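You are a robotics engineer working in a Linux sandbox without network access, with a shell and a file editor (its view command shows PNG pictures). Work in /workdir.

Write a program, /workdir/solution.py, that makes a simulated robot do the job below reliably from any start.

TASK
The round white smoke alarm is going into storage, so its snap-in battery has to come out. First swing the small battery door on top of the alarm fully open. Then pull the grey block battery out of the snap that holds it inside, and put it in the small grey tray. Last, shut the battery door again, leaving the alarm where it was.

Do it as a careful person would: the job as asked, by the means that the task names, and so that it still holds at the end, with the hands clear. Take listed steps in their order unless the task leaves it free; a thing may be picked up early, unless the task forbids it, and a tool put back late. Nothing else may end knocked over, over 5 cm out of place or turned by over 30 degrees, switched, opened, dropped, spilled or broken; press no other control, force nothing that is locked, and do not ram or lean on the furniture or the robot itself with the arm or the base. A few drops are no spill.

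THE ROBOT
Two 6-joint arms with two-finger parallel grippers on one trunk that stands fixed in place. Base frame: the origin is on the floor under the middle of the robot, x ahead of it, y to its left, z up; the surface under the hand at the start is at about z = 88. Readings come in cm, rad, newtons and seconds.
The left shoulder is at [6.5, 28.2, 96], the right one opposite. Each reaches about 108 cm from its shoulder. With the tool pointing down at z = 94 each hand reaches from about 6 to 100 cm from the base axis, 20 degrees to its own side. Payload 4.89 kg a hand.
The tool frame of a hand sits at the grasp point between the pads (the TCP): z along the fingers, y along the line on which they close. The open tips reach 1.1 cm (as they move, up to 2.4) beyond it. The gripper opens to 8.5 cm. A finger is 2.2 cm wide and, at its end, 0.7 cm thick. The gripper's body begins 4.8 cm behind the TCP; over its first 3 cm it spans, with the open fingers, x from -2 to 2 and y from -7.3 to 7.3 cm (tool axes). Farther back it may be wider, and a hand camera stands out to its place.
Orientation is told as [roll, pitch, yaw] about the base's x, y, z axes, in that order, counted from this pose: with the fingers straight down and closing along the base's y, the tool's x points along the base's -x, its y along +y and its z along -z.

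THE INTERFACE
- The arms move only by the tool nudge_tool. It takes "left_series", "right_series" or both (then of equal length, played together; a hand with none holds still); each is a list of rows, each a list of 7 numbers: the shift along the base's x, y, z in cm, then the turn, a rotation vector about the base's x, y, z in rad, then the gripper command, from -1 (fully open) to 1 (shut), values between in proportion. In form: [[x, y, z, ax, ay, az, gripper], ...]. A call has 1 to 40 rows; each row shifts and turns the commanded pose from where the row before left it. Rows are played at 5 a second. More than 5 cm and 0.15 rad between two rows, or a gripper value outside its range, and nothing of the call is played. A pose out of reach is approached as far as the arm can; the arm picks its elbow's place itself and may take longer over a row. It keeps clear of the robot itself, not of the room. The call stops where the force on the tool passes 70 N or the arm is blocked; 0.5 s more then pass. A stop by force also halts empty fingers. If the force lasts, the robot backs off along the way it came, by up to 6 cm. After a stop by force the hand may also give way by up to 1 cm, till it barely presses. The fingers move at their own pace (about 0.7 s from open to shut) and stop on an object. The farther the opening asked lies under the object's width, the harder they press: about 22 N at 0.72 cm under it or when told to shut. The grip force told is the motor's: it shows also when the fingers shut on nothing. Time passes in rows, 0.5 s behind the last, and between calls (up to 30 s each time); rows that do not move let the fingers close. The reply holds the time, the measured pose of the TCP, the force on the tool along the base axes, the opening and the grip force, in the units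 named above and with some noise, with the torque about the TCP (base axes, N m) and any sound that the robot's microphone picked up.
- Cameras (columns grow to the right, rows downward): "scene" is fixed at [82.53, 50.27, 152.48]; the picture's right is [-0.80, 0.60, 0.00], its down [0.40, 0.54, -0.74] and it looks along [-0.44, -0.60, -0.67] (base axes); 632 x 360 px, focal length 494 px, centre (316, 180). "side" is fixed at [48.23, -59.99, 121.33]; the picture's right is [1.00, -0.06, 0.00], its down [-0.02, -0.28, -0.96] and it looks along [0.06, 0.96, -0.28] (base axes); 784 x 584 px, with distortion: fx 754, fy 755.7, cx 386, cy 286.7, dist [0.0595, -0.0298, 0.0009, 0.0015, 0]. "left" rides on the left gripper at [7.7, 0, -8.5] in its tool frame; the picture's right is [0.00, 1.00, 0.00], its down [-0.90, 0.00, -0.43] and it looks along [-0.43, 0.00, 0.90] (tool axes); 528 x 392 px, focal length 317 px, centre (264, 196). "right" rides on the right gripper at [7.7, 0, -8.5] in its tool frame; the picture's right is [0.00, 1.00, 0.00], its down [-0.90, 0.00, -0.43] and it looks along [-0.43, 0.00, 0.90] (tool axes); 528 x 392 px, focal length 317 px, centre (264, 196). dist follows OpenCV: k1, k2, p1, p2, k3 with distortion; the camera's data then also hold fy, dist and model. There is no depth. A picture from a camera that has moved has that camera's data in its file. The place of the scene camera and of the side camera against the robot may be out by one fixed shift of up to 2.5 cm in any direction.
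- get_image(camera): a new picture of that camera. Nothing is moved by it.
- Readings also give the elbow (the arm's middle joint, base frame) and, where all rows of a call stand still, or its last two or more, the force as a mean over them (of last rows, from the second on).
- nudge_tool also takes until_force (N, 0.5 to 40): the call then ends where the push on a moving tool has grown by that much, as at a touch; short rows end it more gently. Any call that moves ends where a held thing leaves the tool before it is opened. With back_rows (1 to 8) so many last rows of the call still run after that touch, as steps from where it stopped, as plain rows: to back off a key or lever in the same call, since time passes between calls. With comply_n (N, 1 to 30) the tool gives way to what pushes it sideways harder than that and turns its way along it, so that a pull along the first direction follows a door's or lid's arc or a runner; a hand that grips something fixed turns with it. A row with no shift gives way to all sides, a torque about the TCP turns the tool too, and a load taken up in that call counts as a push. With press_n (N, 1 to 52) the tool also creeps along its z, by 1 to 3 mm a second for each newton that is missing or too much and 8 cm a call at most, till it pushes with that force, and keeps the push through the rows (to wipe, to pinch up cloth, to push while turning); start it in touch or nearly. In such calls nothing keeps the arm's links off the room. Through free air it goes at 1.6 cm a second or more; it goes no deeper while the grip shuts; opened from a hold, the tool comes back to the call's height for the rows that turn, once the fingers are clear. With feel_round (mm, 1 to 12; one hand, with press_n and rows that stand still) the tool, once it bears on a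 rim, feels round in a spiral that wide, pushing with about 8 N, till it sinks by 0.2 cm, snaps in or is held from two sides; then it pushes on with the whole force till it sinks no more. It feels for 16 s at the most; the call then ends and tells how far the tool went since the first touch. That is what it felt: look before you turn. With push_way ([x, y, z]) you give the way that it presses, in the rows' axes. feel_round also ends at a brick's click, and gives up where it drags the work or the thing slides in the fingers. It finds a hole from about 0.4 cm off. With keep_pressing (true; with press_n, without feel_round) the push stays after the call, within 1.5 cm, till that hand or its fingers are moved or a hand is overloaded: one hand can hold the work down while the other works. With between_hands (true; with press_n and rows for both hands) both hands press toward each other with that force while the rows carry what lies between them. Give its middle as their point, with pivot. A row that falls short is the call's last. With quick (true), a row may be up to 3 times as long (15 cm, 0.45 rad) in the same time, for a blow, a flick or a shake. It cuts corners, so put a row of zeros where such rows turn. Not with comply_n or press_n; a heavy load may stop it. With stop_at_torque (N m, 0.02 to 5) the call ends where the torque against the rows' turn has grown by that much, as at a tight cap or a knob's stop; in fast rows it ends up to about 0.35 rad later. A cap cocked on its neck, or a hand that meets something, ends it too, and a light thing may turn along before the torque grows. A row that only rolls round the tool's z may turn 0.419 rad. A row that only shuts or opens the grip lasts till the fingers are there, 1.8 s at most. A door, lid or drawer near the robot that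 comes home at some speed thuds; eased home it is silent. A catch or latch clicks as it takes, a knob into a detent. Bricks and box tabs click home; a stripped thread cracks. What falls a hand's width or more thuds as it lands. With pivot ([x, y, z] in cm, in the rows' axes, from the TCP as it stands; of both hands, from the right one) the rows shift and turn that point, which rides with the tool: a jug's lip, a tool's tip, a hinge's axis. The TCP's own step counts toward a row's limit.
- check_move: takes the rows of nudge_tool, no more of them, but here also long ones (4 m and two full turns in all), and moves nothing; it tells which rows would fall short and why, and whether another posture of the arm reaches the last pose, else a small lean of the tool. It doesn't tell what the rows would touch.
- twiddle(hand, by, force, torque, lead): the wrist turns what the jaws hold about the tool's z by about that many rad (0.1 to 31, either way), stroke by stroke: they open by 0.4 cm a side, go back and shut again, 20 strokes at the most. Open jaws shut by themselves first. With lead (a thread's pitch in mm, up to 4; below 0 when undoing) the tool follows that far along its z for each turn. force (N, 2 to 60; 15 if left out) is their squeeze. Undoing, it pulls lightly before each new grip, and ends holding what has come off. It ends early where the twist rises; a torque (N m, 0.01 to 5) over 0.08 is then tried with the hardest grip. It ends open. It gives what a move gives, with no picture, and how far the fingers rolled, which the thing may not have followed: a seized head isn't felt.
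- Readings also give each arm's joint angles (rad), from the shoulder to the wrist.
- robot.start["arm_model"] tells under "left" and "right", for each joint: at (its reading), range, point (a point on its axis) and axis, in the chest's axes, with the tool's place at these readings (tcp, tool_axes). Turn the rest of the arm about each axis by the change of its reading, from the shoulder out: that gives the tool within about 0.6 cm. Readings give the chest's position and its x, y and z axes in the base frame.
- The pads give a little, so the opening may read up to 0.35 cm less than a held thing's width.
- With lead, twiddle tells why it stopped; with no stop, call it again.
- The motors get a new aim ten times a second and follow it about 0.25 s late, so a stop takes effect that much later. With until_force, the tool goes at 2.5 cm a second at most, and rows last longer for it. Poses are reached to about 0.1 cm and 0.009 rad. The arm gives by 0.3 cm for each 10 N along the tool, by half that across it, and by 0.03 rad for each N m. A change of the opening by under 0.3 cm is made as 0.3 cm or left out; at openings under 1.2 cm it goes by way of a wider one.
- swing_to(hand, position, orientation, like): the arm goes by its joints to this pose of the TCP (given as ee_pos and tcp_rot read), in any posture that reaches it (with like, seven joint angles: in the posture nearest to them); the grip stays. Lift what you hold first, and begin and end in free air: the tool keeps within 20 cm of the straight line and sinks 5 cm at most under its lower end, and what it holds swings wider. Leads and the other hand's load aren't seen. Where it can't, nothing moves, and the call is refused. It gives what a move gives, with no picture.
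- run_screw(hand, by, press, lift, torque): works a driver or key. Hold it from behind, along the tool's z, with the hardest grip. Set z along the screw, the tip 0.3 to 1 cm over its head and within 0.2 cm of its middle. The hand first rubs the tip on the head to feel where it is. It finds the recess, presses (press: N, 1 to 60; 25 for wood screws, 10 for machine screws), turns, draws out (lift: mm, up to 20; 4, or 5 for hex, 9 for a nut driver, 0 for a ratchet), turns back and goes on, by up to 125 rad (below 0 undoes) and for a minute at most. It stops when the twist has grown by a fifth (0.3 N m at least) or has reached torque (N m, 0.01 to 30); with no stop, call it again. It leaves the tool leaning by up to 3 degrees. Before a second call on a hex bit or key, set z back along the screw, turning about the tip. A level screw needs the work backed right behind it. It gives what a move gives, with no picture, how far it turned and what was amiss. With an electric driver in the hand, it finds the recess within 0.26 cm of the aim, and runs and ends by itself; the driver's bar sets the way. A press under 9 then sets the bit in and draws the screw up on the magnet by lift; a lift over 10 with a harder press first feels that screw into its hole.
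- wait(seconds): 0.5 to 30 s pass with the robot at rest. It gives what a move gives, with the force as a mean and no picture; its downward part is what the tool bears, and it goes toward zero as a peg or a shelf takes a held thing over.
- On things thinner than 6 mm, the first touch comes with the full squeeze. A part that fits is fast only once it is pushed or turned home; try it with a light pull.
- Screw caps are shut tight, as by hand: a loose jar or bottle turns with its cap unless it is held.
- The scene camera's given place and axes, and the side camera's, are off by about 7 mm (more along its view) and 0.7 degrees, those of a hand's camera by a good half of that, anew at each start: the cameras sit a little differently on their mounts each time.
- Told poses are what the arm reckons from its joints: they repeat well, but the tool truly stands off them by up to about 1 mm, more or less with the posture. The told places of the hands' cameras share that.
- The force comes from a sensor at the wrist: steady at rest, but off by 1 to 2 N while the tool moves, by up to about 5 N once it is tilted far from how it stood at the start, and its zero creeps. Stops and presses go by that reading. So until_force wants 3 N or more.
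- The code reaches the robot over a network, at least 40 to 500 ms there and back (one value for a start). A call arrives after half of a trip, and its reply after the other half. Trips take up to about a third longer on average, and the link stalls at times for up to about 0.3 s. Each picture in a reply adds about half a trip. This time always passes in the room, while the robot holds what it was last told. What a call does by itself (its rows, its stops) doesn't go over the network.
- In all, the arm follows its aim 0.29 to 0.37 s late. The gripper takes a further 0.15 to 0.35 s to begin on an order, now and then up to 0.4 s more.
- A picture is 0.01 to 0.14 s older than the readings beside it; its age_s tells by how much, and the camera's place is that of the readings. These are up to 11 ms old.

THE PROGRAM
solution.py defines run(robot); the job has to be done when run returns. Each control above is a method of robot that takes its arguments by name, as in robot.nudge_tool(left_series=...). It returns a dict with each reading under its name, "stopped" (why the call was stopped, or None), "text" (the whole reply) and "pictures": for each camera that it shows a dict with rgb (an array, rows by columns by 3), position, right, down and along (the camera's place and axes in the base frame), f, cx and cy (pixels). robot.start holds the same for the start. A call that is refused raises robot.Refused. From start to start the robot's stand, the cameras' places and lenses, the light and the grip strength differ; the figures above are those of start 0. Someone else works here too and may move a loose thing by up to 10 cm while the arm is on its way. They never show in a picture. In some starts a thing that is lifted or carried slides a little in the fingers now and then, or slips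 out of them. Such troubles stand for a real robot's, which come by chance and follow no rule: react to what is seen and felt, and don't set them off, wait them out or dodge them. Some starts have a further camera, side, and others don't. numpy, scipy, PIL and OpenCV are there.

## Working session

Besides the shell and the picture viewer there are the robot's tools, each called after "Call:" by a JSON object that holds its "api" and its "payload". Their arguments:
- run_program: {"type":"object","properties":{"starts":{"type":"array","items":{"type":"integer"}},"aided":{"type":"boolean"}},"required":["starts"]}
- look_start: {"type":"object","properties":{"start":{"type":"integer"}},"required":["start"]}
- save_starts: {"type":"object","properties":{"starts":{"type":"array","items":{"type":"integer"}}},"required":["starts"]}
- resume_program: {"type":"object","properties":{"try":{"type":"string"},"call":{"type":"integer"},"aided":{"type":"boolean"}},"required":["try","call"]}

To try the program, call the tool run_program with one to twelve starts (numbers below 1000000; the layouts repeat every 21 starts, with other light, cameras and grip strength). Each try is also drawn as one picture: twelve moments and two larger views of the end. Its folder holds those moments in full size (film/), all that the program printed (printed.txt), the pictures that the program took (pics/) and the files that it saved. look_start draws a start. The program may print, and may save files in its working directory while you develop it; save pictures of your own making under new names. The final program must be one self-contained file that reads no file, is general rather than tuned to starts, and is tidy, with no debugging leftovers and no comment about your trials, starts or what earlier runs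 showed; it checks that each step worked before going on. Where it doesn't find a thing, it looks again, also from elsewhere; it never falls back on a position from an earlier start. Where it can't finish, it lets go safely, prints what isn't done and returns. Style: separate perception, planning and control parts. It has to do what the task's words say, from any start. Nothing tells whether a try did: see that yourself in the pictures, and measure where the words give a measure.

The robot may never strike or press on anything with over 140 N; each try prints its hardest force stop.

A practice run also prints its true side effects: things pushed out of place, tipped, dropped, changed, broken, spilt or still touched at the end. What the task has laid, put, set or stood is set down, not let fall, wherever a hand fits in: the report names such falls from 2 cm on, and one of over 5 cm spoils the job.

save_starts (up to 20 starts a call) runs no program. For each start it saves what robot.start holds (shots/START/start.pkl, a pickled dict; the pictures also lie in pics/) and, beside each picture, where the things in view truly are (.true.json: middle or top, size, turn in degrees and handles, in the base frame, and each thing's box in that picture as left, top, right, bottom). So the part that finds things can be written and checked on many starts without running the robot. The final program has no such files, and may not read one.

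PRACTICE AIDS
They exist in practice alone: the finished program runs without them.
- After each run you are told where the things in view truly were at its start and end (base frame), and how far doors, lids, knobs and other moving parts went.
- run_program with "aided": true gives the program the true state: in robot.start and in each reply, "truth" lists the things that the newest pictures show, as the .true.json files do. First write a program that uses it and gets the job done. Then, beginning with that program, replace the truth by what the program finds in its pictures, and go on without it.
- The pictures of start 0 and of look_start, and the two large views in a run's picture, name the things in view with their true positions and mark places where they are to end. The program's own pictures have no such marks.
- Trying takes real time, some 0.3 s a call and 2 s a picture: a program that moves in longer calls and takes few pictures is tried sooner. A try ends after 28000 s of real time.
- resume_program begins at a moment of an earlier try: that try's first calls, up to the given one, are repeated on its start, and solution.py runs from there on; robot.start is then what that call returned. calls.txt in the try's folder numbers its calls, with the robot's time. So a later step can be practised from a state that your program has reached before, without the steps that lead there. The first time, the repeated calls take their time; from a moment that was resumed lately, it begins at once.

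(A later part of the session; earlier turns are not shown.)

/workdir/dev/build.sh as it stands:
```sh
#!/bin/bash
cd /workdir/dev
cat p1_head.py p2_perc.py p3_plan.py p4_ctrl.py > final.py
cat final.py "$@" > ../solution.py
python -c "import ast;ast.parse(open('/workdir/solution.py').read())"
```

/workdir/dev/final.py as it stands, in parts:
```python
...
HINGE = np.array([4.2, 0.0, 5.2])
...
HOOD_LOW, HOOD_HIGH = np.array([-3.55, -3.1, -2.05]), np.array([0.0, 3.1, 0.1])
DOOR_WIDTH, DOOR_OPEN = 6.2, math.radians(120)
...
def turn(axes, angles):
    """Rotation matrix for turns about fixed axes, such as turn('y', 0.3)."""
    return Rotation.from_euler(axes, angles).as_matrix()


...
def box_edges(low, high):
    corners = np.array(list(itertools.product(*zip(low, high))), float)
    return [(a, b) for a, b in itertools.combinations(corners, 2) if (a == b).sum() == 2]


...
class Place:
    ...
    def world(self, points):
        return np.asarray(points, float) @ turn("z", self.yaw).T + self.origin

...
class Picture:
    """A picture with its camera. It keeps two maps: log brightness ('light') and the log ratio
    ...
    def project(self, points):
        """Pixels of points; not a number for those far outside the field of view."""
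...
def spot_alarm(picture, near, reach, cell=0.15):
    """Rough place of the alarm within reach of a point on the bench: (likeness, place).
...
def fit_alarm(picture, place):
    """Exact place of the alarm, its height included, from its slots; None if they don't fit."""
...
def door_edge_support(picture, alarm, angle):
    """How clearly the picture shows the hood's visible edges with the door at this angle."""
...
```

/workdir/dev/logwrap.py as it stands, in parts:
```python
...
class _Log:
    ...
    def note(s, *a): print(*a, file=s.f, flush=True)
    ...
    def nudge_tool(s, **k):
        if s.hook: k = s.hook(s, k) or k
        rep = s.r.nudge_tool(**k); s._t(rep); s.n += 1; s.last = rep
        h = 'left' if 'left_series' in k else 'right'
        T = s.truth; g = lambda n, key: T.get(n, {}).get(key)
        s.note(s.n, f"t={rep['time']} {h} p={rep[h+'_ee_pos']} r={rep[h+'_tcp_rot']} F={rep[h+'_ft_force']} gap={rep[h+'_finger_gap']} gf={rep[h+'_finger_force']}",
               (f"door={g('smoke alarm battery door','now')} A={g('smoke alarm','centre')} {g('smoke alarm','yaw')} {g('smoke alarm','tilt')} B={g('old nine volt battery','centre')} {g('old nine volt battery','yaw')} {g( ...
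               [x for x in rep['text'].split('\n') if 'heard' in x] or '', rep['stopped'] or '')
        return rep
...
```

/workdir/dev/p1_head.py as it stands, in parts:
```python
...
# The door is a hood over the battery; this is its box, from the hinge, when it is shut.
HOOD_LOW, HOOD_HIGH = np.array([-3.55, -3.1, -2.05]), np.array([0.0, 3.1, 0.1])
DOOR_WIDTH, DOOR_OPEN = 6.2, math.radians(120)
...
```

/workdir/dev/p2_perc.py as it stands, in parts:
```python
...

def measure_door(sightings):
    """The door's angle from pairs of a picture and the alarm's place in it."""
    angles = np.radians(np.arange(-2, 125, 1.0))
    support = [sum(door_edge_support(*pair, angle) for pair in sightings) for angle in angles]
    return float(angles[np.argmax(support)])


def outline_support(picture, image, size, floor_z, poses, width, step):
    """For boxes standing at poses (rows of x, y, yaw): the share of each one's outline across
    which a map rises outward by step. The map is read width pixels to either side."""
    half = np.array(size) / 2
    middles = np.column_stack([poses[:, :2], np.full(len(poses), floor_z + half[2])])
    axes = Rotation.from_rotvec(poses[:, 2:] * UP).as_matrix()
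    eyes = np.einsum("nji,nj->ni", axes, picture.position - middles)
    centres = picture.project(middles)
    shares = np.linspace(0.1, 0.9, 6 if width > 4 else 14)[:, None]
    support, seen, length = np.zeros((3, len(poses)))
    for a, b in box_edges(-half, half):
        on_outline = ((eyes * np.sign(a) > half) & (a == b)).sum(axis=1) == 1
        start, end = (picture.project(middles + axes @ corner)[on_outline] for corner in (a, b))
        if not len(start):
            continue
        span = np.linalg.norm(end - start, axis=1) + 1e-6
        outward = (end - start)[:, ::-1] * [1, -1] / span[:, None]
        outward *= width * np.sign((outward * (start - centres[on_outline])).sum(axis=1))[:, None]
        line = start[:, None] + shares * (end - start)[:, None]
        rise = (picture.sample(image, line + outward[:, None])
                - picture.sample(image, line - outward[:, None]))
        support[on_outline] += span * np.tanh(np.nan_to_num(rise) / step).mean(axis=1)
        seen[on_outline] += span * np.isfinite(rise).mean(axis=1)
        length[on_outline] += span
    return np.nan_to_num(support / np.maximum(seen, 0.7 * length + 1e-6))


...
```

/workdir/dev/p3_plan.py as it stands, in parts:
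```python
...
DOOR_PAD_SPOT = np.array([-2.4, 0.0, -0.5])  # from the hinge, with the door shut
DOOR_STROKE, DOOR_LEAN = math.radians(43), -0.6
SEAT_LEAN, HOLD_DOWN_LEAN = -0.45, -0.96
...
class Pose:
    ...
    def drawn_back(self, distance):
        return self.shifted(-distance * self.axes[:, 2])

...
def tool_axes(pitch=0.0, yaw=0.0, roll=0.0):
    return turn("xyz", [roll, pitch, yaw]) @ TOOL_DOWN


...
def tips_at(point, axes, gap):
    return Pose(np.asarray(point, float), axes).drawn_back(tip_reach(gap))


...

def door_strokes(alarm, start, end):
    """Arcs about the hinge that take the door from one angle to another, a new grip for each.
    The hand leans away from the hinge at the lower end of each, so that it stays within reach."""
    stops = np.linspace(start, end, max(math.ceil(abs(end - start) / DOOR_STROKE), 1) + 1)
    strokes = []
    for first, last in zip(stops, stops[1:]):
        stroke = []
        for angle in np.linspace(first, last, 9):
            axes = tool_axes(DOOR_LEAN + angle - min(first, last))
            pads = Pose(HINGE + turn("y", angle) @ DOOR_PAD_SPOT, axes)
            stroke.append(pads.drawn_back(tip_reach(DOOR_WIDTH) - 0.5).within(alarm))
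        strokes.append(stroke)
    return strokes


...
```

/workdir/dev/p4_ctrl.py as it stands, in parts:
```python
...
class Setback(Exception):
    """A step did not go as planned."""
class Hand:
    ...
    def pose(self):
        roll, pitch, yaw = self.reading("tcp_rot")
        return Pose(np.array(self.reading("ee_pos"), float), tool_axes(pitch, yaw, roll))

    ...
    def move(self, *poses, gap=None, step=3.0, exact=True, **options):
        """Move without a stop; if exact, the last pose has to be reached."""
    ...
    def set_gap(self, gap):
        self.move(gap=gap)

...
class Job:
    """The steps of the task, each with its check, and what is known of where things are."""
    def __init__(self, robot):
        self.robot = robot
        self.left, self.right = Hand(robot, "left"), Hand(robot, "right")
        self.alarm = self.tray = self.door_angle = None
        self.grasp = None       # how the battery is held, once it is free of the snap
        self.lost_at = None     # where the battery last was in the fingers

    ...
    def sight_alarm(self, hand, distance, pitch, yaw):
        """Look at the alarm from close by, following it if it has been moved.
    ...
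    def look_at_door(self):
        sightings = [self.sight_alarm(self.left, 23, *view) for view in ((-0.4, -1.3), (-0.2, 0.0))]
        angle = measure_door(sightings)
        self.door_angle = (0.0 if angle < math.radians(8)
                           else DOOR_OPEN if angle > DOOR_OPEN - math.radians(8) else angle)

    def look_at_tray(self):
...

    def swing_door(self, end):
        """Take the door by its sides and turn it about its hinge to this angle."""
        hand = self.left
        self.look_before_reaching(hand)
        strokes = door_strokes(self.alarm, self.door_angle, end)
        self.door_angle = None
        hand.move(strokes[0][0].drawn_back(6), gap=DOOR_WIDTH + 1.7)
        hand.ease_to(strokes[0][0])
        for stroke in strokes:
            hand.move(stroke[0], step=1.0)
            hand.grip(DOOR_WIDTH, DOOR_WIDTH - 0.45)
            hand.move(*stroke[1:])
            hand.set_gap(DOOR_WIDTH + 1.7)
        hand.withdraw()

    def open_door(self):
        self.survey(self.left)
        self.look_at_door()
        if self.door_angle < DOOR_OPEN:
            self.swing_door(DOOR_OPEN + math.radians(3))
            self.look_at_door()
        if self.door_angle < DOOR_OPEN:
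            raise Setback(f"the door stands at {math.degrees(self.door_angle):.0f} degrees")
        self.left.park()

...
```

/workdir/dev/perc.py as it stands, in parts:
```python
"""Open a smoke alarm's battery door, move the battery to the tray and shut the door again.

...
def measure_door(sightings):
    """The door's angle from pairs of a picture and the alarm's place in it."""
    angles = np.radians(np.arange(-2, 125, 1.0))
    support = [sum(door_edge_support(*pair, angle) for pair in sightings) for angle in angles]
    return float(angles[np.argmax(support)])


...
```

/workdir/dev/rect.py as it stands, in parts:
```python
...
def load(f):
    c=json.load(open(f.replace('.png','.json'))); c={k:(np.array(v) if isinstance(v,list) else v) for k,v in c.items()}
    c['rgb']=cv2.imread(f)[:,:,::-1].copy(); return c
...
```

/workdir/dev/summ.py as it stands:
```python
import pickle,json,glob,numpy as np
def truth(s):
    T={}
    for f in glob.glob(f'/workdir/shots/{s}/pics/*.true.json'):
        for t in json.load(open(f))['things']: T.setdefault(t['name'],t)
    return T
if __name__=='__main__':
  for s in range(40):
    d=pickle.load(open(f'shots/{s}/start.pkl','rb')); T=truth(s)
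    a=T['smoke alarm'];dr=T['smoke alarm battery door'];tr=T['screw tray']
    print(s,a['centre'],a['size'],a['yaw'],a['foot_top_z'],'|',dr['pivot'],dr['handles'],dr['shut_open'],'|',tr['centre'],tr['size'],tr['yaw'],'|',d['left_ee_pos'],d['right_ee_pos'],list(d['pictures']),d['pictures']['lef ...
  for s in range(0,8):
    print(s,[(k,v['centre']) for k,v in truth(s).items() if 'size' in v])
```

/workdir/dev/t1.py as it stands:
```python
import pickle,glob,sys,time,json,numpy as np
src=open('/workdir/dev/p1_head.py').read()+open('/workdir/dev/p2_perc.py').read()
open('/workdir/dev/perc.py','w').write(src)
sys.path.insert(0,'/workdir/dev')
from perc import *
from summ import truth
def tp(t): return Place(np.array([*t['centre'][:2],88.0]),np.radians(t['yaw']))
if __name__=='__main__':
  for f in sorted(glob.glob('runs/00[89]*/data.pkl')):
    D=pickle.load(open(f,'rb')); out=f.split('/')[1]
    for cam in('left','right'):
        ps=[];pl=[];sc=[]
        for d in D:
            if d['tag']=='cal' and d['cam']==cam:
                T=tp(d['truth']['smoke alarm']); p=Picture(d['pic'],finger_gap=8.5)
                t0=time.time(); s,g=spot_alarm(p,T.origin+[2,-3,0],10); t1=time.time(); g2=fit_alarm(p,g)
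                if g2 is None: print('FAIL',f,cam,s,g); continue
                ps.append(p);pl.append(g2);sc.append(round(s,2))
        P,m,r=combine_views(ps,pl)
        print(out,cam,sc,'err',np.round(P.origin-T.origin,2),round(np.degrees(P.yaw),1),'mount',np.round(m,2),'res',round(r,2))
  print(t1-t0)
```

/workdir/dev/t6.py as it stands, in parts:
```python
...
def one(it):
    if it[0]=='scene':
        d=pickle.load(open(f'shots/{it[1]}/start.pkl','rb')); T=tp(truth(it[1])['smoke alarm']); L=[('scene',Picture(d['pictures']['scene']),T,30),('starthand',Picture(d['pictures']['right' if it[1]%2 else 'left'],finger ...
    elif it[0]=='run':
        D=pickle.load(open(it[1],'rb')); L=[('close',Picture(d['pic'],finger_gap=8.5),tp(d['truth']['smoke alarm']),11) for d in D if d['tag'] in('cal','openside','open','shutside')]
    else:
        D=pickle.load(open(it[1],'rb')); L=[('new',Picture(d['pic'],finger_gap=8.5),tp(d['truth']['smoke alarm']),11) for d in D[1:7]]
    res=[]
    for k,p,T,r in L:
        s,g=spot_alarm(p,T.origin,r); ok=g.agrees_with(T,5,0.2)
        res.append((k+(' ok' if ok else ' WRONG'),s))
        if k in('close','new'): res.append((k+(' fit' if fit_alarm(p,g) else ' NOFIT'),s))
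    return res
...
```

```bash
cd /workdir && grep -h -E "measure_door|combine" runs/012_start4*/log.txt | tr '\n' ';' | sed 's/  */ /g; s/measure_door//g; s/combine_views/\n/g'; echo; awk '$1>=34 && $1<=58 || /measure/' runs/012_start44/log.txt | cut -c1-150 | grep -v PIC; cat > dev/z.py <<'EOF'
from t1 import *
D=pickle.load(open('runs/012_start44/pics.pkl','rb')); ims=[]
for d in D:
    if 39<=d['n']<=62 and d['cam']=='left':
        ims.append(cv2.resize(d['pic']['rgb'][100:380,150:400,::-1],None,fx=1.2,fy=1.2)); print(d['n'])
cv2.imwrite('dev/g.png',np.hstack(ims))
EOF
python dev/z.py
```

```text
 
 P([67.99 6.99 87.89],-0.2) [ 0.05 0.52 -0.09] 0.07;  2.0;  119.0; 
 P([68.19 6.99 88.13],-0.0) [-0.37 -0.08 0.9 ] 0.05;  119.0;  3.0; 
 P([62.98 7.02 87.86],-0.4) [ 0.01 -0.24 -0.36] 0.06;  0.0;  118.0; 
 P([63.13 7.07 88.16],-0.7) [-0.03 -0.17 -0.01] 0.02;  123.0;  0.0; 
 P([72.97 6.98 88.03],-0.3) [-0.07 -0.02 -0.23] 0.09;  2.0;  122.0; 
 P([73.36 6.9 88.14],-0.0) [ 0.45 -0.34 0.07] 0.02;  122.0;  3.0; 
 P([68. 7. 87.93],-0.1) [ 0.27 -0.38 -0.42] 0.03;  1.0;  111.0;  111.0;  115.0; 
 P([68.2 7.07 88.15],-0.2) [ 0.03 -0.27 0.64] 0.11;  115.0;  1.0; 
 P([62.96 6.98 87.93],0.2) [-0.27 -0.37 0.12] 0.04;  -1.0;  120.0; 
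 P([63.06 6.9 88.14],0.1) [ 0.27 -0.24 0.09] 0.06;  120.0;  1.0; 
 P([73.02 7.02 88.05],0.4) [-0.2 0.31 0.6 ] 0.07;  2.0;  122.0; 
 P([73.08 7.05 88.08],0.5) [-0.19 -0.21 0.14] 0.06;  122.0;  2.0;
    measure_door 1.0
34 t=78.4 left p=[70.65, 7.05, 96.56] r=[0.0, -0.597, 0.0] F=[0.7, 0.5, 0.5] gap=6.57 gf=0.0   
35 t=80.6 left p=[70.65, 7.06, 96.56] r=[0.0, -0.597, 0.0] F=[0.5, 0.3, 0.7] gap=6.2 gf=20.4   
36 t=83.7 left p=[73.14, 6.97, 96.81] r=[0.002, 0.119, -0.003] F=[-0.7, 0.0, 1.8] gap=6.2 gf=20.6   
37 t=85.5 left p=[73.23, 7.06, 96.82] r=[0.002, 0.119, 0.005] F=[-0.4, -0.3, 0.4] gap=7.97 gf=0.1   
38 t=87.8 left p=[73.7, 7.0, 101.92] r=[0.002, 0.119, 0.005] F=[-1.0, -0.4, 0.0] gap=7.97 gf=0.1   
39 t=91.2 left p=[66.19, 13.57, 101.69] r=[0.001, -0.405, -1.3] F=[-0.5, 0.4, -0.3] gap=8.53 gf=0.0   
41 t=96.0 left p=[63.5, 6.98, 102.64] r=[0.0, -0.202, -0.012] F=[0.3, -0.2, 0.2] gap=8.53 gf=0.1   
    measure_door 111.0
43 t=101.4 left p=[50.04, 32.05, 120.01] r=[-0.002, 0.002, -0.002] F=[-0.1, -0.2, -0.2] gap=8.53 gf=0.0   
44 t=103.2 right p=[47.99, -21.97, 119.98] r=[0.0, 0.0, 0.0] F=[0.1, 0.2, -1.0] gap=8.53 gf=0.1   
45 t=106.9 left p=[66.22, 13.54, 101.54] r=[0.001, -0.4, -1.3] F=[-0.3, 0.2, -0.2] gap=8.53 gf=0.1   
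47 t=111.7 left p=[63.48, 7.05, 102.78] r=[0.002, -0.201, -0.011] F=[-0.1, -0.2, 0.4] gap=8.53 gf=0.0   
    measure_door 111.0
49 t=115.1 left p=[63.02, 7.06, 99.3] r=[0.0, -0.447, -0.005] F=[0.2, -0.3, 0.7] gap=8.53 gf=0.1   
51 t=118.4 left p=[68.4, 7.04, 101.65] r=[-0.007, -0.604, 0.009] F=[0.3, -0.2, 0.5] gap=7.92 gf=0.1   
52 t=122.4 left p=[71.84, 7.07, 96.77] r=[0.002, -0.595, -0.004] F=[0.4, -0.2, 0.9] gap=7.92 gf=0.0   
53 t=124.1 left p=[71.79, 7.03, 96.64] r=[0.0, -0.604, 0.003] F=[0.6, -0.3, 0.5] gap=7.92 gf=0.1   
54 t=125.9 left p=[71.8, 7.03, 96.64] r=[0.0, -0.604, 0.003] F=[0.6, -0.1, 0.7] gap=6.52 gf=0.2   
55 t=128.5 left p=[71.79, 7.03, 96.65] r=[0.0, -0.604, 0.003] F=[0.6, -0.1, 0.6] gap=6.2 gf=20.1   
56 t=131.5 left p=[72.58, 6.99, 96.89] r=[0.002, -0.399, 0.0] F=[1.3, -0.1, 2.7] gap=6.2 gf=20.4   
57 t=133.4 left p=[72.56, 7.03, 96.76] r=[0.002, -0.387, 0.0] F=[-0.4, -0.1, 0.7] gap=7.97 gf=0.0   
58 t=135.8 left p=[71.02, 6.98, 101.96] r=[0.002, -0.387, 0.0] F=[0.4, -0.4, 0.1] gap=7.97 gf=0.1   
    measure_door 115.0
    measure_door 115.0
    measure_door 1.0
40
42
46
48
50
60
62
```

View /workdir/dev/g.png

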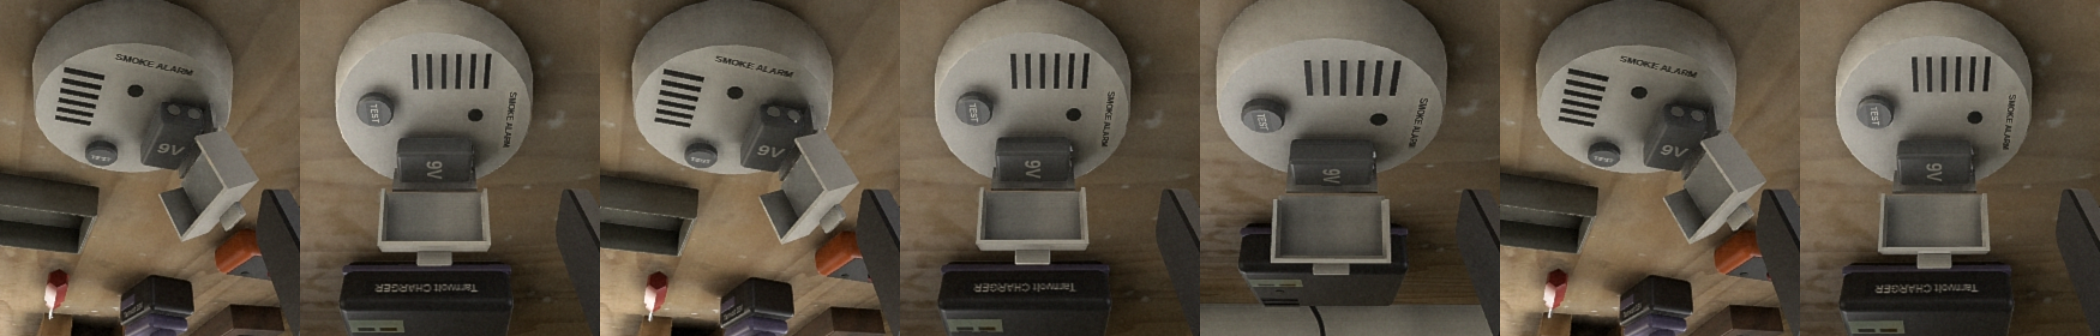

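```bash
cd /workdir && cat > dev/z.py <<'EOF'
from t1 import *
ims=[]
for run,n in (('012_start44',60),('012_start43',40),('011_start12',40),('012_start41',40)):
    D={d['n']:d for d in pickle.load(open(f'runs/{run}/pics.pkl','rb'))}
    col=[]
    for k in (n,n+2):
        d=D[k]; p=Picture(d['pic'],finger_gap=8.5); x={'44':68,'43':73,'12':63,'41':68}[run[-2:]]
        A=fit_alarm(p,spot_alarm(p,np.array([x,7,88.]),3)[1])
        c=p.project(A.world(HINGE+[1,0,1.5])).astype(int); S=3.2; r=60
        im=cv2.resize(d['pic']['rgb'][c[1]-r:c[1]+r,c[0]-r:c[0]+r,::-1],None,fx=S,fy=S,interpolation=cv2.INTER_CUBIC)
        for a,b in box_edges(HOOD_LOW,HOOD_HIGH):
            for q in p.project(A.world(HINGE+np.linspace(a,b,7)@turn('y',DOOR_OPEN).T)):
                cv2.circle(im,tuple(np.round((q-c+r+.5)*S-.5).astype(int).tolist()),1,(0,0,255),-1)
        col.append(im); print(run,k,np.round([door_edge_support(p,A,a) for a in np.radians(np.arange(108,128,2))],2))
    ims.append(np.vstack(col))
cv2.imwrite('dev/g.png',np.hstack(ims))
EOF
python dev/z.py
```

```text
012_start44 60 [0.19 0.11 0.19 0.35 0.41 0.37 0.32 0.36 0.36 0.4 ]
012_start44 62 [0.7  0.68 0.77 0.86 0.84 0.77 0.84 0.88 0.88 0.86]
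012_start43 40 [0.12 0.13 0.15 0.24 0.37 0.43 0.43 0.41 0.34 0.3 ]
012_start43 42 [0.7  0.72 0.81 0.84 0.77 0.71 0.82 0.87 0.84 0.82]
011_start12 40 [0.13 0.18 0.21 0.28 0.46 0.53 0.55 0.52 0.37 0.37]
011_start12 42 [0.61 0.65 0.77 0.82 0.81 0.82 0.71 0.86 0.87 0.83]
012_start41 40 [0.13 0.13 0.16 0.27 0.45 0.55 0.48 0.48 0.47 0.4 ]
012_start41 42 [0.71 0.72 0.8  0.87 0.81 0.84 0.86 0.87 0.87 0.84]
```

View /workdir/dev/g.png

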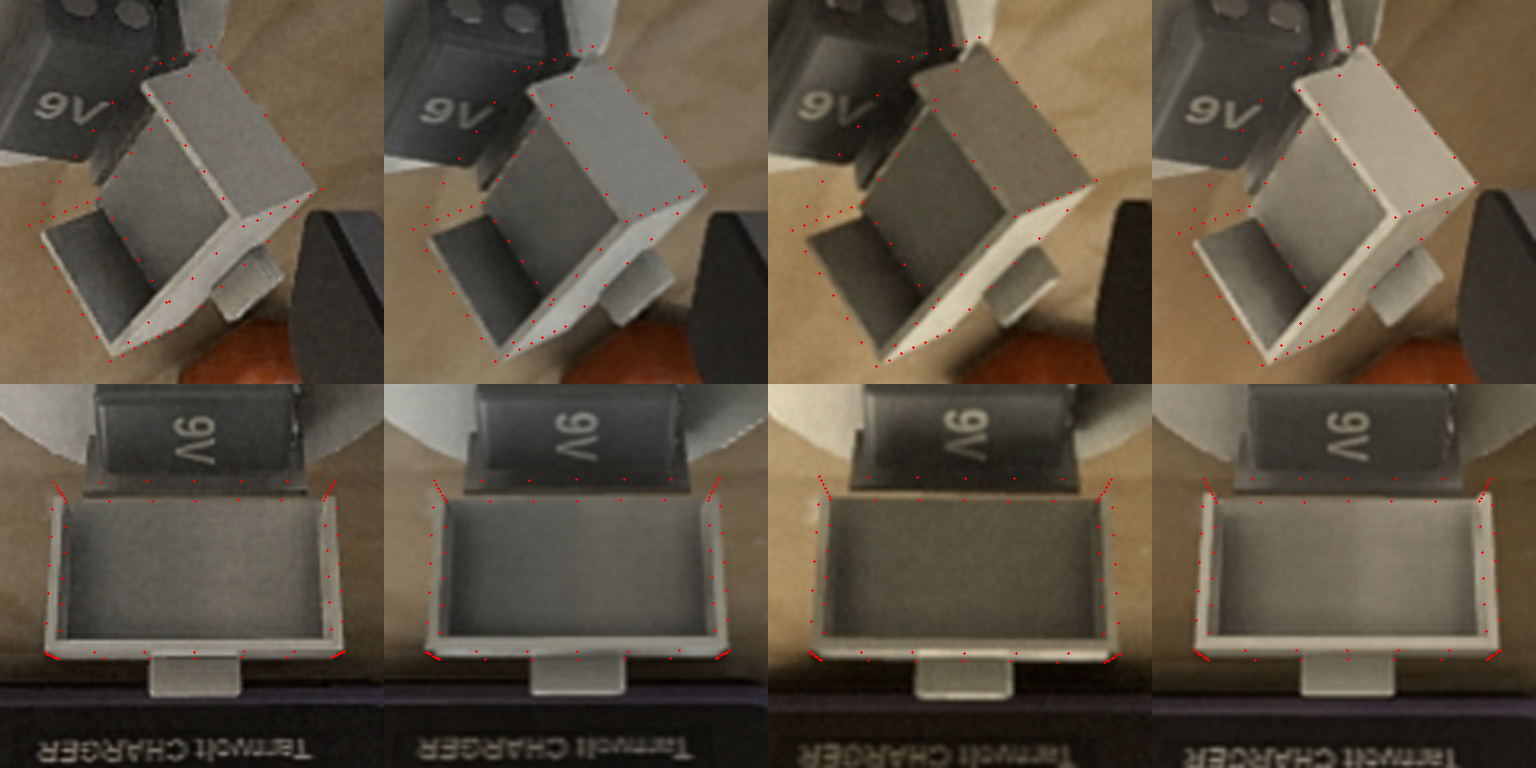

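```bash
cd /workdir && cat > dev/t7.py <<'EOF'
from t1 import *
import perc
S=[]
for f in sorted(glob.glob('runs/00[89]*/data.pkl')):
    G={d['tag']:d for d in pickle.load(open(f,'rb'))}
    for a,b in (('open','openside'),('shut','shutside')):
        pr=[]
        for t in(b,a):
            p=Picture(G[t]['pic'],finger_gap=8.5); pr.append((p,fit_alarm(p,spot_alarm(p,tp(G[t]['truth']['smoke alarm']).origin,2)[1])))
        S.append((G[a]['truth']['smoke alarm battery door']['now'],pr))
for run,n in (('012_start44',60),('012_start43',40),('011_start12',40),('012_start41',40),('012_start42',40),('012_start45',40),('012_start46',40),('012_start44',40)):
    D={d['n']:d for d in pickle.load(open(f'runs/{run}/pics.pkl','rb'))}; pr=[]
    for k in(n,n+2):
        p=Picture(D[k]['pic'],finger_gap=8.5); pr.append((p,fit_alarm(p,spot_alarm(p,np.array([68,7,88.]),7)[1])))
    S.append((119.8,pr))
def score(v):
    perc.HOOD_LOW[:]=[v[0],-v[1],v[2]]; perc.HOOD_HIGH[:]=[v[3],v[1],v[4]]
    return np.mean([door_edge_support(*q,np.radians(t)) for t,pr in S[:-1] for q in pr])
def report():
    for name,sel in(('both',slice(0,2)),('side',slice(0,1))):
        e=[round(np.degrees(measure_door(pr[sel]))-t) for t,pr in S]; print(name,'open',e[0:22:2]+e[22:],'shut',e[1:22:2])
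v=np.array([-3.55,3.1,-2.05,0,0.1]); print(score(v)); report()
for it in range(2):
    for i in range(5):
        c=v[i]+np.arange(-.3,.31,.05); sc=[score(np.where(np.arange(5)==i,x,v)) for x in c]; v[i]=c[np.argmax(sc)]
print(v.round(2),score(v)); report()
EOF
time python dev/t7.py
```

```text
0.6570652849732073
both open [-1, -4, 0, -3, 3, -3, 0, 1, -1, 0, 0, -5, 2, 2, -1, -2, 0, 2, -9] shut [3, 1, 0, 1, 2, 2, 2, 3, 2, 2, 2]
side open [-2, -2, 0, -2, -1, -2, -1, 1, -1, 0, 0, -84, -1, 0, -2, -1, -2, 1, -9] shut [4, 1, -1, 1, 2, 1, -1, 5, 0, 1, 0]
[-3.5   3.05 -2.   -0.25  0.15] 0.7057082543209108
both open [3, -3, -3, -3, 3, -3, -2, 1, -2, 1, 0, -4, 3, -1, -1, -1, 1, 3, -10] shut [1, 0, 0, -1, 0, -1, -1, 1, -1, -1, -1]
side open [-1, -2, -1, -1, 0, -1, 0, -1, -1, 0, 0, -3, -116, -109, -1, -110, -2, 2, -10] shut [1, 0, 0, -1, 0, -1, -1, 1, 0, -1, -1]
real	1m1.919s
user	1m0.488s
sys	0m1.545s
```

```bash
cd /workdir && python - <<'EOF'
def sub(f,a,b):
    s=open(f).read(); assert s.count(a)==1,(f,a,s.count(a)); open(f,'w').write(s.replace(a,b))
sub('dev/p1_head.py','np.array([-3.55, -3.1, -2.05]), np.array([0.0, 3.1, 0.1])','np.array([-3.5, -3.07, -1.97]), np.array([-0.25, 3.07, 0.13])')
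s=open('dev/p2_perc.py').read(); a=s.index('def measure_door'); b=s.index('def outline_support')
open('dev/p2_perc.py','w').write(s[:a]+'''def measure_door(from_side, from_front):
    """The door's angle from two pairs of a picture and the alarm's place in it: roughly from
    both, then finely from the side."""
    angles = np.radians(np.arange(-2, 125, 1.0))
    side, front = (np.array([door_edge_support(*sighting, angle) for angle in angles])
                   for sighting in (from_side, from_front))
    close = np.abs(angles - angles[np.argmax(side + front)]) < math.radians(8)
    return float(np.clip(angles[np.argmax(side * close)], 0.0, DOOR_OPEN))


'''+s[b:])
sub('dev/p4_ctrl.py','''        sightings = [self.sight_alarm(self.left, 23, *view) for view in ((-0.4, -1.3), (-0.2, 0.0))]
        angle = measure_door(sightings)
        self.door_angle = (0.0 if angle < math.radians(8)
                           else DOOR_OPEN if angle > DOOR_OPEN - math.radians(8) else angle)
''','''        from_side = self.sight_alarm(self.left, 23, -0.4, -1.3)
        from_front = self.sight_alarm(self.left, 23, -0.2, 0.0)
        return measure_door(from_side, from_front)
''')
sub('dev/p4_ctrl.py','''    def swing_door(self, end):
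        """Take the door by its sides and turn it about its hinge to this angle."""
''','''    def swing_door(self, start, end):
        """Take the door by its sides and turn it about its hinge from one angle to another."""
''')
sub('dev/p4_ctrl.py','''self.door_angle, end)
        self.door_angle = None
''','''start, end)
''')
sub('dev/p4_ctrl.py','''        self.look_at_door()
        if self.door_angle < DOOR_OPEN:
            self.swing_door(DOOR_OPEN + math.radians(3))
            self.look_at_door()
        if self.door_angle < DOOR_OPEN:
            raise Setback(f"the door stands at {math.degrees(self.door_angle):.0f} degrees")
''','''        angle = self.look_at_door()
        for _ in range(2):
            if angle < DOOR_OPEN - DOOR_TOLERANCE:
                self.swing_door(angle, DOOR_OPEN + DOOR_TOLERANCE)
                angle = self.look_at_door()
        if angle < DOOR_OPEN - 2 * DOOR_TOLERANCE:
            raise Setback(f"the door stands at {math.degrees(angle):.0f} degrees")
''')
sub('dev/p4_ctrl.py','''        self.look_at_door()
        if self.door_angle > 0:
            self.swing_door(math.radians(3))
''','''        angle = self.look_at_door()
        if angle > 2 * DOOR_TOLERANCE:
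            self.swing_door(angle, DOOR_TOLERANCE)
''')
sub('dev/p4_ctrl.py','''        self.look_at_door()
        if not touched or standing_proud > 0.45 or self.door_angle > 0:
''','''        if not touched or standing_proud > 0.45 or self.look_at_door() > 2 * DOOR_TOLERANCE:
''')
sub('dev/p4_ctrl.py','self.alarm = self.tray = self.door_angle = None','self.alarm = self.tray = None')
sub('dev/p3_plan.py','DOOR_STROKE, DOOR_LEAN = math.radians(43), -0.6','DOOR_STROKE, DOOR_TOLERANCE, DOOR_LEAN = math.radians(43), math.radians(3.5), -0.6')
s=open('dev/t7.py').read(); s=s[:s.index('def score')]+'''e=[round(np.degrees(measure_door(*pr))-t) for t,pr in S]; print('open',e[0:22:2]+e[22:],'shut',e[1:22:2])\n'''
open('dev/t7.py','w').write(s)
EOF
python dev/t7.py
cat > dev/d1.py <<'EOF'
# forced releases: the battery is let go at chosen points of the carry, as a slip would
_CASES = {}
def _setup(log):
    key = int(abs(log.start['left_ee_pos'][0] * 100)) 
    log.note('key', key)
    case = _PLAN.get(key, _PLAN.get(None))
    state = {'n': 0}
    orig = Job.set_down_in_tray
    def dropping(job):
        if state['n'] < len(case):
            frame, off, yaw, pitch = case[state['n']]; state['n'] += 1
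            base = job.alarm if frame == 'A' else job.tray
            job.right.move(tips_at(base.world(off), tool_axes(pitch, yaw), job.grasp.width), step=2)
            job.right.set_gap(job.grasp.width + 2.5)
            job.right.move(job.right.pose.drawn_back(1.0))
            job.right.set_gap(0.0)
            log.note('DROPPED', frame, off)
            raise Setback('forced drop')
        orig(job)
    Job.set_down_in_tray = dropping
EOF
python - <<'EOF'
import pickle
for s in range(13,22): print(s,int(abs(pickle.load(open(f'/workdir/shots/{s}/start.pkl','rb'))['left_ee_pos'][0]*100)))
EOF
```

```text
open [-2, -3, -2, 0, 0, -1, -1, -2, -1, -1, 0, -4, -1, -1, -2, -1, -2, 0, -11] shut [1, 0, 0, 0, 0, 0, 0, 2, 0, 0, 0]
13 4987
14 5149
15 4803
16 5049
17 4731
18 5182
19 5342
20 4991
21 5035
```

```bash
cd /workdir && cat > dev/plan1.py <<'EOF'
_PLAN = {4987: [('A',[-4,-10,5.9],0.8,0.1),('T',[0,6.3,5.9],1.57,0.45),('T',[3,1.5,5.9],1.2,0.0)],
         5149: [('A',[-0.6,0,5.9],0,-0.45),('A',[-2.5,-5.7,5.9],0.5,-0.1),('T',[0,4.4,5.9],1.57,-0.2)],
         4803: [('A',[2.1,0,4.6],0,-0.45),('A',[-1.5,-3,5.9],0.3,-0.3)]}
EOF
dev/build.sh logwrap.py plan1.py d1.py
```

```text
(no output)
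```

Call:
{"api": "run_program", "payload": {"starts": [13,14,15], "aided": true}}

```text
start 13: the program ran to its end; ended at 476 s after 233 calls; force stops 0; side effects: none; picture: runs/013_start13/film.png
truly, at the start (base frame, cm): smoke alarm battery door middle [74.9, 7.0, 92.8], turned to -0.0 degrees (shut 0.0, open 120.0); smoke alarm middle [73.0, 7.0, 90.5], turned 0.0 degrees; screw tray middle [67.0, -11.0, 89.5], turned 0.0 degrees; vise handle middle [43.5, 52.0, 97.9], turned to 0.0 degrees (shut 0.0, open 2970.0); vise jaw middle [54.5, 52.0, 97.0], slid to 0.0 (shut 0.0, open 6.6); cross head screwdriver middle [73.0, -38.0, 89.4], turned 3.0 degrees; voltage tester power key middle [77.5, 25.7, 91.1], slid to -0.0 (shut 0.0, open 0.4); voltage tester middle [80.7, 26.3, 89.3], turned -80.0 degrees; smoke alarm test key middle [71.8, 3.6, 91.6], slid to -0.0 (shut 0.0, open 0.4); cordless driver middle [86.9, -32.8, 101.7], turned 170.0 degrees; laser measure clear key middle [78.3, 39.7, 91.3], slid to -0.0 (shut 0.0, open 0.4); laser measure measure key middle [80.6, 39.2, 91.3], slid to -0.0 (shut 0.0, open 0.4); laser measure middle [82.0, 39.0, 89.4], turned -100.0 degrees; battery pack middle [87.0, -32.0, 90.3], turned 170.0 degrees; pack a release key middle [86.1, -37.4, 90.7], slid to -0.0 (shut 0.0, open 0.4)
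truly, at the end (base frame, cm): smoke alarm battery door middle [74.9, 7.1, 92.8], turned to -0.0 degrees (shut 0.0, open 120.0); smoke alarm middle [73.0, 7.1, 90.5], turned 0.0 degrees; old nine volt battery middle [68.0, -14.4, 89.2], turned 88.0 degrees; screw tray middle [67.0, -11.7, 89.5], turned -1.0 degrees; vise handle middle [43.5, 52.0, 97.9], turned to 0.0 degrees (shut 0.0, open 2970.0); vise jaw middle [54.5, 52.0, 97.0], slid to 0.0 (shut 0.0, open 6.6); voltage tester power key middle [77.5, 25.7, 91.1], slid to -0.0 (shut 0.0, open 0.4); cross head screwdriver middle [73.0, -38.0, 89.4], turned 3.0 degrees; laser measure clear key middle [78.3, 39.7, 91.3], slid to -0.0 (shut 0.0, open 0.4); laser measure measure key middle [80.6, 39.2, 91.3], slid to -0.0 (shut 0.0, open 0.4); voltage tester middle [80.7, 26.3, 89.3], turned -80.0 degrees; cordless driver middle [86.9, -32.8, 101.7], turned 170.0 degrees; laser measure middle [82.0, 39.0, 89.4], turned -100.0 degrees
truly, parts that move: smoke alarm battery door turns from 0 (shut) to 120 (open) degrees: -0 at the start, -0 to 120 on the way, -0 at the end; vise handle turns from 0 (shut) to 2970 (open) degrees: 0 at the start, 0 to 0 on the way, 0 at the end; vise jaw slides from 0 (shut) to 66 (open) mm: 0 at the start, 0 to 0 on the way, 0 at the end; voltage tester power key slides from 0 (shut) to 4 (open) mm: -0 at the start, -0 to -0 on the way, -0 at the end; smoke alarm test key slides from 0 (shut) to 4 (open) mm: -0 at the start, -0 to -0 on the way, -0 at the end; laser measure clear key slides from 0 (shut) to 4 (open) mm: -0 at the start, -0 to -0 on the way, -0 at the end; laser measure measure key slides from 0 (shut) to 4 (open) mm: -0 at the start, -0 to -0 on the way, -0 at the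 end; pack a release key slides from 0 (shut) to 4 (open) mm: -0 at the start, -0 to -0 on the way, -0 at the end
Setback: the left hand did not come to rest on the alarm.
Setback: the left hand did not come to rest on the alarm.
Setback: the left hand did not come to rest on the alarm.
Setback: forced drop.
Setback: forced drop.
Setback: forced drop.
Done: the battery is in the tray and the door is shut.

start 14: the program ran to its end; ended at 307 s after 160 calls; force stops 0; side effects: none; picture: runs/013_start14/film.png
truly, at the start (base frame, cm): smoke alarm battery door middle [69.9, 7.0, 92.8], turned to -0.0 degrees (shut 0.0, open 120.0); smoke alarm middle [68.0, 7.0, 90.5], turned 0.0 degrees; old nine volt battery middle [70.4, 7.0, 92.1], turned 0.0 degrees; screw tray middle [62.0, -11.0, 89.5], turned 0.0 degrees; voltage tester power key middle [72.5, 25.7, 91.1], slid to -0.0 (shut 0.0, open 0.4); smoke alarm test key middle [66.8, 3.6, 91.6], slid to -0.0 (shut 0.0, open 0.4); vise jaw middle [49.5, 52.0, 97.0], slid to 0.0 (shut 0.0, open 6.6); voltage tester middle [75.7, 26.3, 89.3], turned -80.0 degrees; vise handle middle [38.5, 52.0, 97.9], turned to 0.0 degrees (shut 0.0, open 2970.0); laser measure clear key middle [73.3, 39.7, 91.3], slid to -0.0 (shut 0.0, open 0.4); laser measure measure key middle [75.6, 39.2, 91.3], slid to -0.0 (shut 0.0, open 0.4); laser measure middle [77.0, 39.0, 89.4], turned -100.0 degrees; driver clutch middle [81.5, -35.0, 111.9], turned to 120.0 degrees (shut 0.0, open 120.0); driver direction switch middle [81.8, -30.7, 104.9], slid to 0.0 (shut 0.0, open 0.8); cross head screwdriver middle [68.0, -38.0, 89.4], turned 3.0 degrees; cordless driver middle [81.9, -32.8, 101.7], turned 170.0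 degrees
truly, at the end (base frame, cm): smoke alarm battery door middle [71.9, 2.7, 95.5], turned to 120.0 degrees (shut 0.0, open 120.0); smoke alarm middle [67.0, 2.8, 90.5], turned -2.0 degrees; old nine volt battery middle [69.4, 2.8, 92.1], turned -2.0 degrees; screw tray middle [62.0, -11.0, 89.5], turned 0.0 degrees; smoke alarm test key middle [65.7, -0.5, 91.6], slid to -0.0 (shut 0.0, open 0.4); voltage tester power key middle [72.5, 25.7, 91.1], slid to -0.0 (shut 0.0, open 0.4); voltage tester middle [75.7, 26.3, 89.3], turned -80.0 degrees; battery charger middle [94.0, 6.0, 90.5], turned -90.0 degrees; vise jaw middle [49.5, 52.0, 97.0], slid to 0.0 (shut 0.0, open 6.6); stud finder middle [92.0, -14.0, 89.5], turned -95.0 degrees; vise handle middle [38.5, 52.0, 97.9], turned to 0.0 degrees (shut 0.0, open 2970.0); driver direction switch middle [81.8, -30.7, 104.9], slid to 0.0 (shut 0.0, open 0.8); cordless driver middle [81.9, -32.8, 101.7], turned 170.0 degrees; new nine volt battery middle [90.0, 32.0, 88.8], turned 20.0 degrees; laser measure clear key middle [73.3, 39.7, 91.3], slid to -0.0 (shut 0.0, open 0.4); laser measure measure key middle [75.6, 39.2, 91.3], slid to -0.0 (shut 0.0, open 0.4)
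truly, parts that move: smoke alarm battery door turns from 0 (shut) to 120 (open) degrees: -0 at the start, -0 to 120 on the way, 120 at the end; voltage tester power key slides from 0 (shut) to 4 (open) mm: -0 at the start, -0 to -0 on the way, -0 at the end; smoke alarm test key slides from 0 (shut) to 4 (open) mm: -0 at the start, -0 to -0 on the way, -0 at the end; vise jaw slides from 0 (shut) to 66 (open) mm: 0 at the start, 0 to 0 on the way, 0 at the end; vise handle turns from 0 (shut) to 2970 (open) degrees: 0 at the start, 0 to 0 on the way, 0 at the end; laser measure clear key slides from 0 (shut) to 4 (open) mm: -0 at the start, -0 to -0 on the way, -0 at the end; laser measure measure key slides from 0 (shut) to 4 (open) mm: -0 at the start, -0 to -0 on the way, -0 at the end; driver clutch turns from 0 (shut) to 120 (open) degrees: 120 at the start, 120 to 120 on the way, 120 at the end
Setback: the left hand did not come to rest on the alarm.
Setback: the right fingers closed to 0.2 cm, not 1.7.
Setback: the right hand was stopped: stopped in row 3 (right hand): the force on the tool changed by as much as was asked; the commanded pose now lies on the row's line, as far along as the tool got.
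Setback: the right hand was stopped: stopped in row 4 (right hand): the force on the tool changed by as much as was asked; the commanded pose now lies on the row's line, as far along as the tool got.
Setback: the right hand was stopped: stopped in row 4 (right hand): the force on the tool changed by as much as was asked; the commanded pose now lies on the row's line, as far along as the tool got.
Setback: the right hand was stopped: stopped in row 5 (right hand): the force on the tool changed by as much as was asked; the commanded pose now lies on the row's line, as far along as the tool got.
Setback: the right hand was stopped: stopped in row 4 (right hand): the force on the tool changed by as much as was asked; the commanded pose now lies on the row's line, as far along as the tool got.
Not done: put the battery in the tray; shut the battery door.

start 15: the program ran to its end; ended at 351 s after 175 calls; force stops 0; side effects: none; picture: runs/013_start15/film.png
truly, at the start (base frame, cm): smoke alarm battery door middle [74.9, 7.0, 92.8], turned to -0.0 degrees (shut 0.0, open 120.0); smoke alarm middle [73.0, 7.0, 90.5], turned 0.0 degrees; screw tray middle [67.0, -11.0, 89.5], turned 0.0 degrees; vise handle middle [43.5, 52.0, 97.9], turned to 0.0 degrees (shut 0.0, open 2970.0); smoke alarm test key middle [71.8, 3.6, 91.6], slid to -0.0 (shut 0.0, open 0.4); vise jaw middle [54.5, 52.0, 97.0], slid to 0.0 (shut 0.0, open 6.6); cross head screwdriver middle [73.0, -38.0, 89.4], turned 3.0 degrees; driver direction switch middle [86.8, -30.7, 104.9], slid to 0.0 (shut 0.0, open 0.8); driver clutch middle [86.5, -35.0, 111.9], turned to 120.0 degrees (shut 0.0, open 120.0); cordless driver middle [86.9, -32.8, 101.7], turned 170.0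 degrees; driver trigger middle [86.8, -33.2, 103.1], slid to -0.0 (shut 0.0, open 0.8); voltage tester power key middle [77.5, 25.7, 91.1], slid to -0.0 (shut 0.0, open 0.4); driver chuck middle [85.0, -43.1, 107.9], turned to 0.0 degrees (shut 0.0, open 360.0); laser measure clear key middle [78.3, 39.7, 91.3], slid to -0.0 (shut 0.0, open 0.4); battery pack middle [87.0, -32.0, 90.3], turned 170.0 degrees; voltage tester middle [80.7, 26.3, 89.3], turned -80.0 degrees
truly, at the end (base frame, cm): smoke alarm battery door middle [78.9, 7.5, 95.6], turned to 109.2 degrees (shut 0.0, open 120.0); smoke alarm middle [74.4, 6.8, 90.5], turned 9.0 degrees; old nine volt battery middle [76.8, 7.2, 92.2], turned 10.0 degrees; screw tray middle [67.0, -11.0, 89.5], turned 0.0 degrees; smoke alarm test key middle [73.8, 3.2, 91.6], slid to -0.0 (shut 0.0, open 0.4); voltage tester power key middle [77.5, 25.7, 91.1], slid to -0.0 (shut 0.0, open 0.4); voltage tester middle [80.7, 26.3, 89.3], turned -80.0 degrees; battery charger middle [99.0, 6.0, 90.5], turned -90.0 degrees; vise handle middle [43.5, 52.0, 97.9], turned to 0.0 degrees (shut 0.0, open 2970.0); vise jaw middle [54.5, 52.0, 97.0], slid to 0.0 (shut 0.0, open 6.6); stud finder power key middle [95.2, -13.8, 91.5], slid to -0.0 (shut 0.0, open 0.4); stud finder middle [97.0, -14.0, 89.5], turned -95.0 degrees; laser measure measure key middle [80.6, 39.2, 91.3], slid to -0.0 (shut 0.0, open 0.4); new nine volt battery middle [95.0, 32.0, 88.8], turned 20.0 degrees; laser measure middle [82.0, 39.0, 89.4], turned -100.0 degrees; driver direction switch middle [86.8, -30.7, 104.9], slid to 0.0 (shut 0.0, open 0.8)
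truly, parts that move: smoke alarm battery door turns from 0 (shut) to 120 (open) degrees: -0 at the start, -0 to 120 on the way, 109.2 at the end; vise handle turns from 0 (shut) to 2970 (open) degrees: 0 at the start, 0 to 0 on the way, 0 at the end; smoke alarm test key slides from 0 (shut) to 4 (open) mm: -0 at the start, -0 to -0 on the way, -0 at the end; vise jaw slides from 0 (shut) to 66 (open) mm: 0 at the start, 0 to 0 on the way, 0 at the end; driver direction switch slides from 0 (shut) to 8 (open) mm: 0 at the start, 0 to 0 on the way, 0 at the end; driver clutch turns from 0 (shut) to 120 (open) degrees: 120 at the start, 120 to 120 on the way, 120 at the end; driver trigger slides from 0 (shut) to 8 (open) mm: -0 at the start, -0 to -0 on the way, -0 at the end; voltage tester power key slides from 0 (shut) to 4 (open) mm: -0 at the start, -0 to -0 on the way, -0 at the end
Setback: forced drop.
Setback: the right fingers closed to 0.0 cm, not 2.6.
Setback: the right hand was stopped: stopped in row 7 (right hand): the force on the tool changed by as much as was asked; the commanded pose now lies on the row's line, as far along as the tool got.
Setback: the right fingers closed to 0.0 cm, not 2.6.
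Setback: the right fingers closed to 0.0 cm, not 2.6.
Setback: the right fingers closed to 0.0 cm, not 2.6.
Setback: the right fingers closed to 0.0 cm, not 2.6.
Not done: put the battery in the tray; shut the battery door.
```

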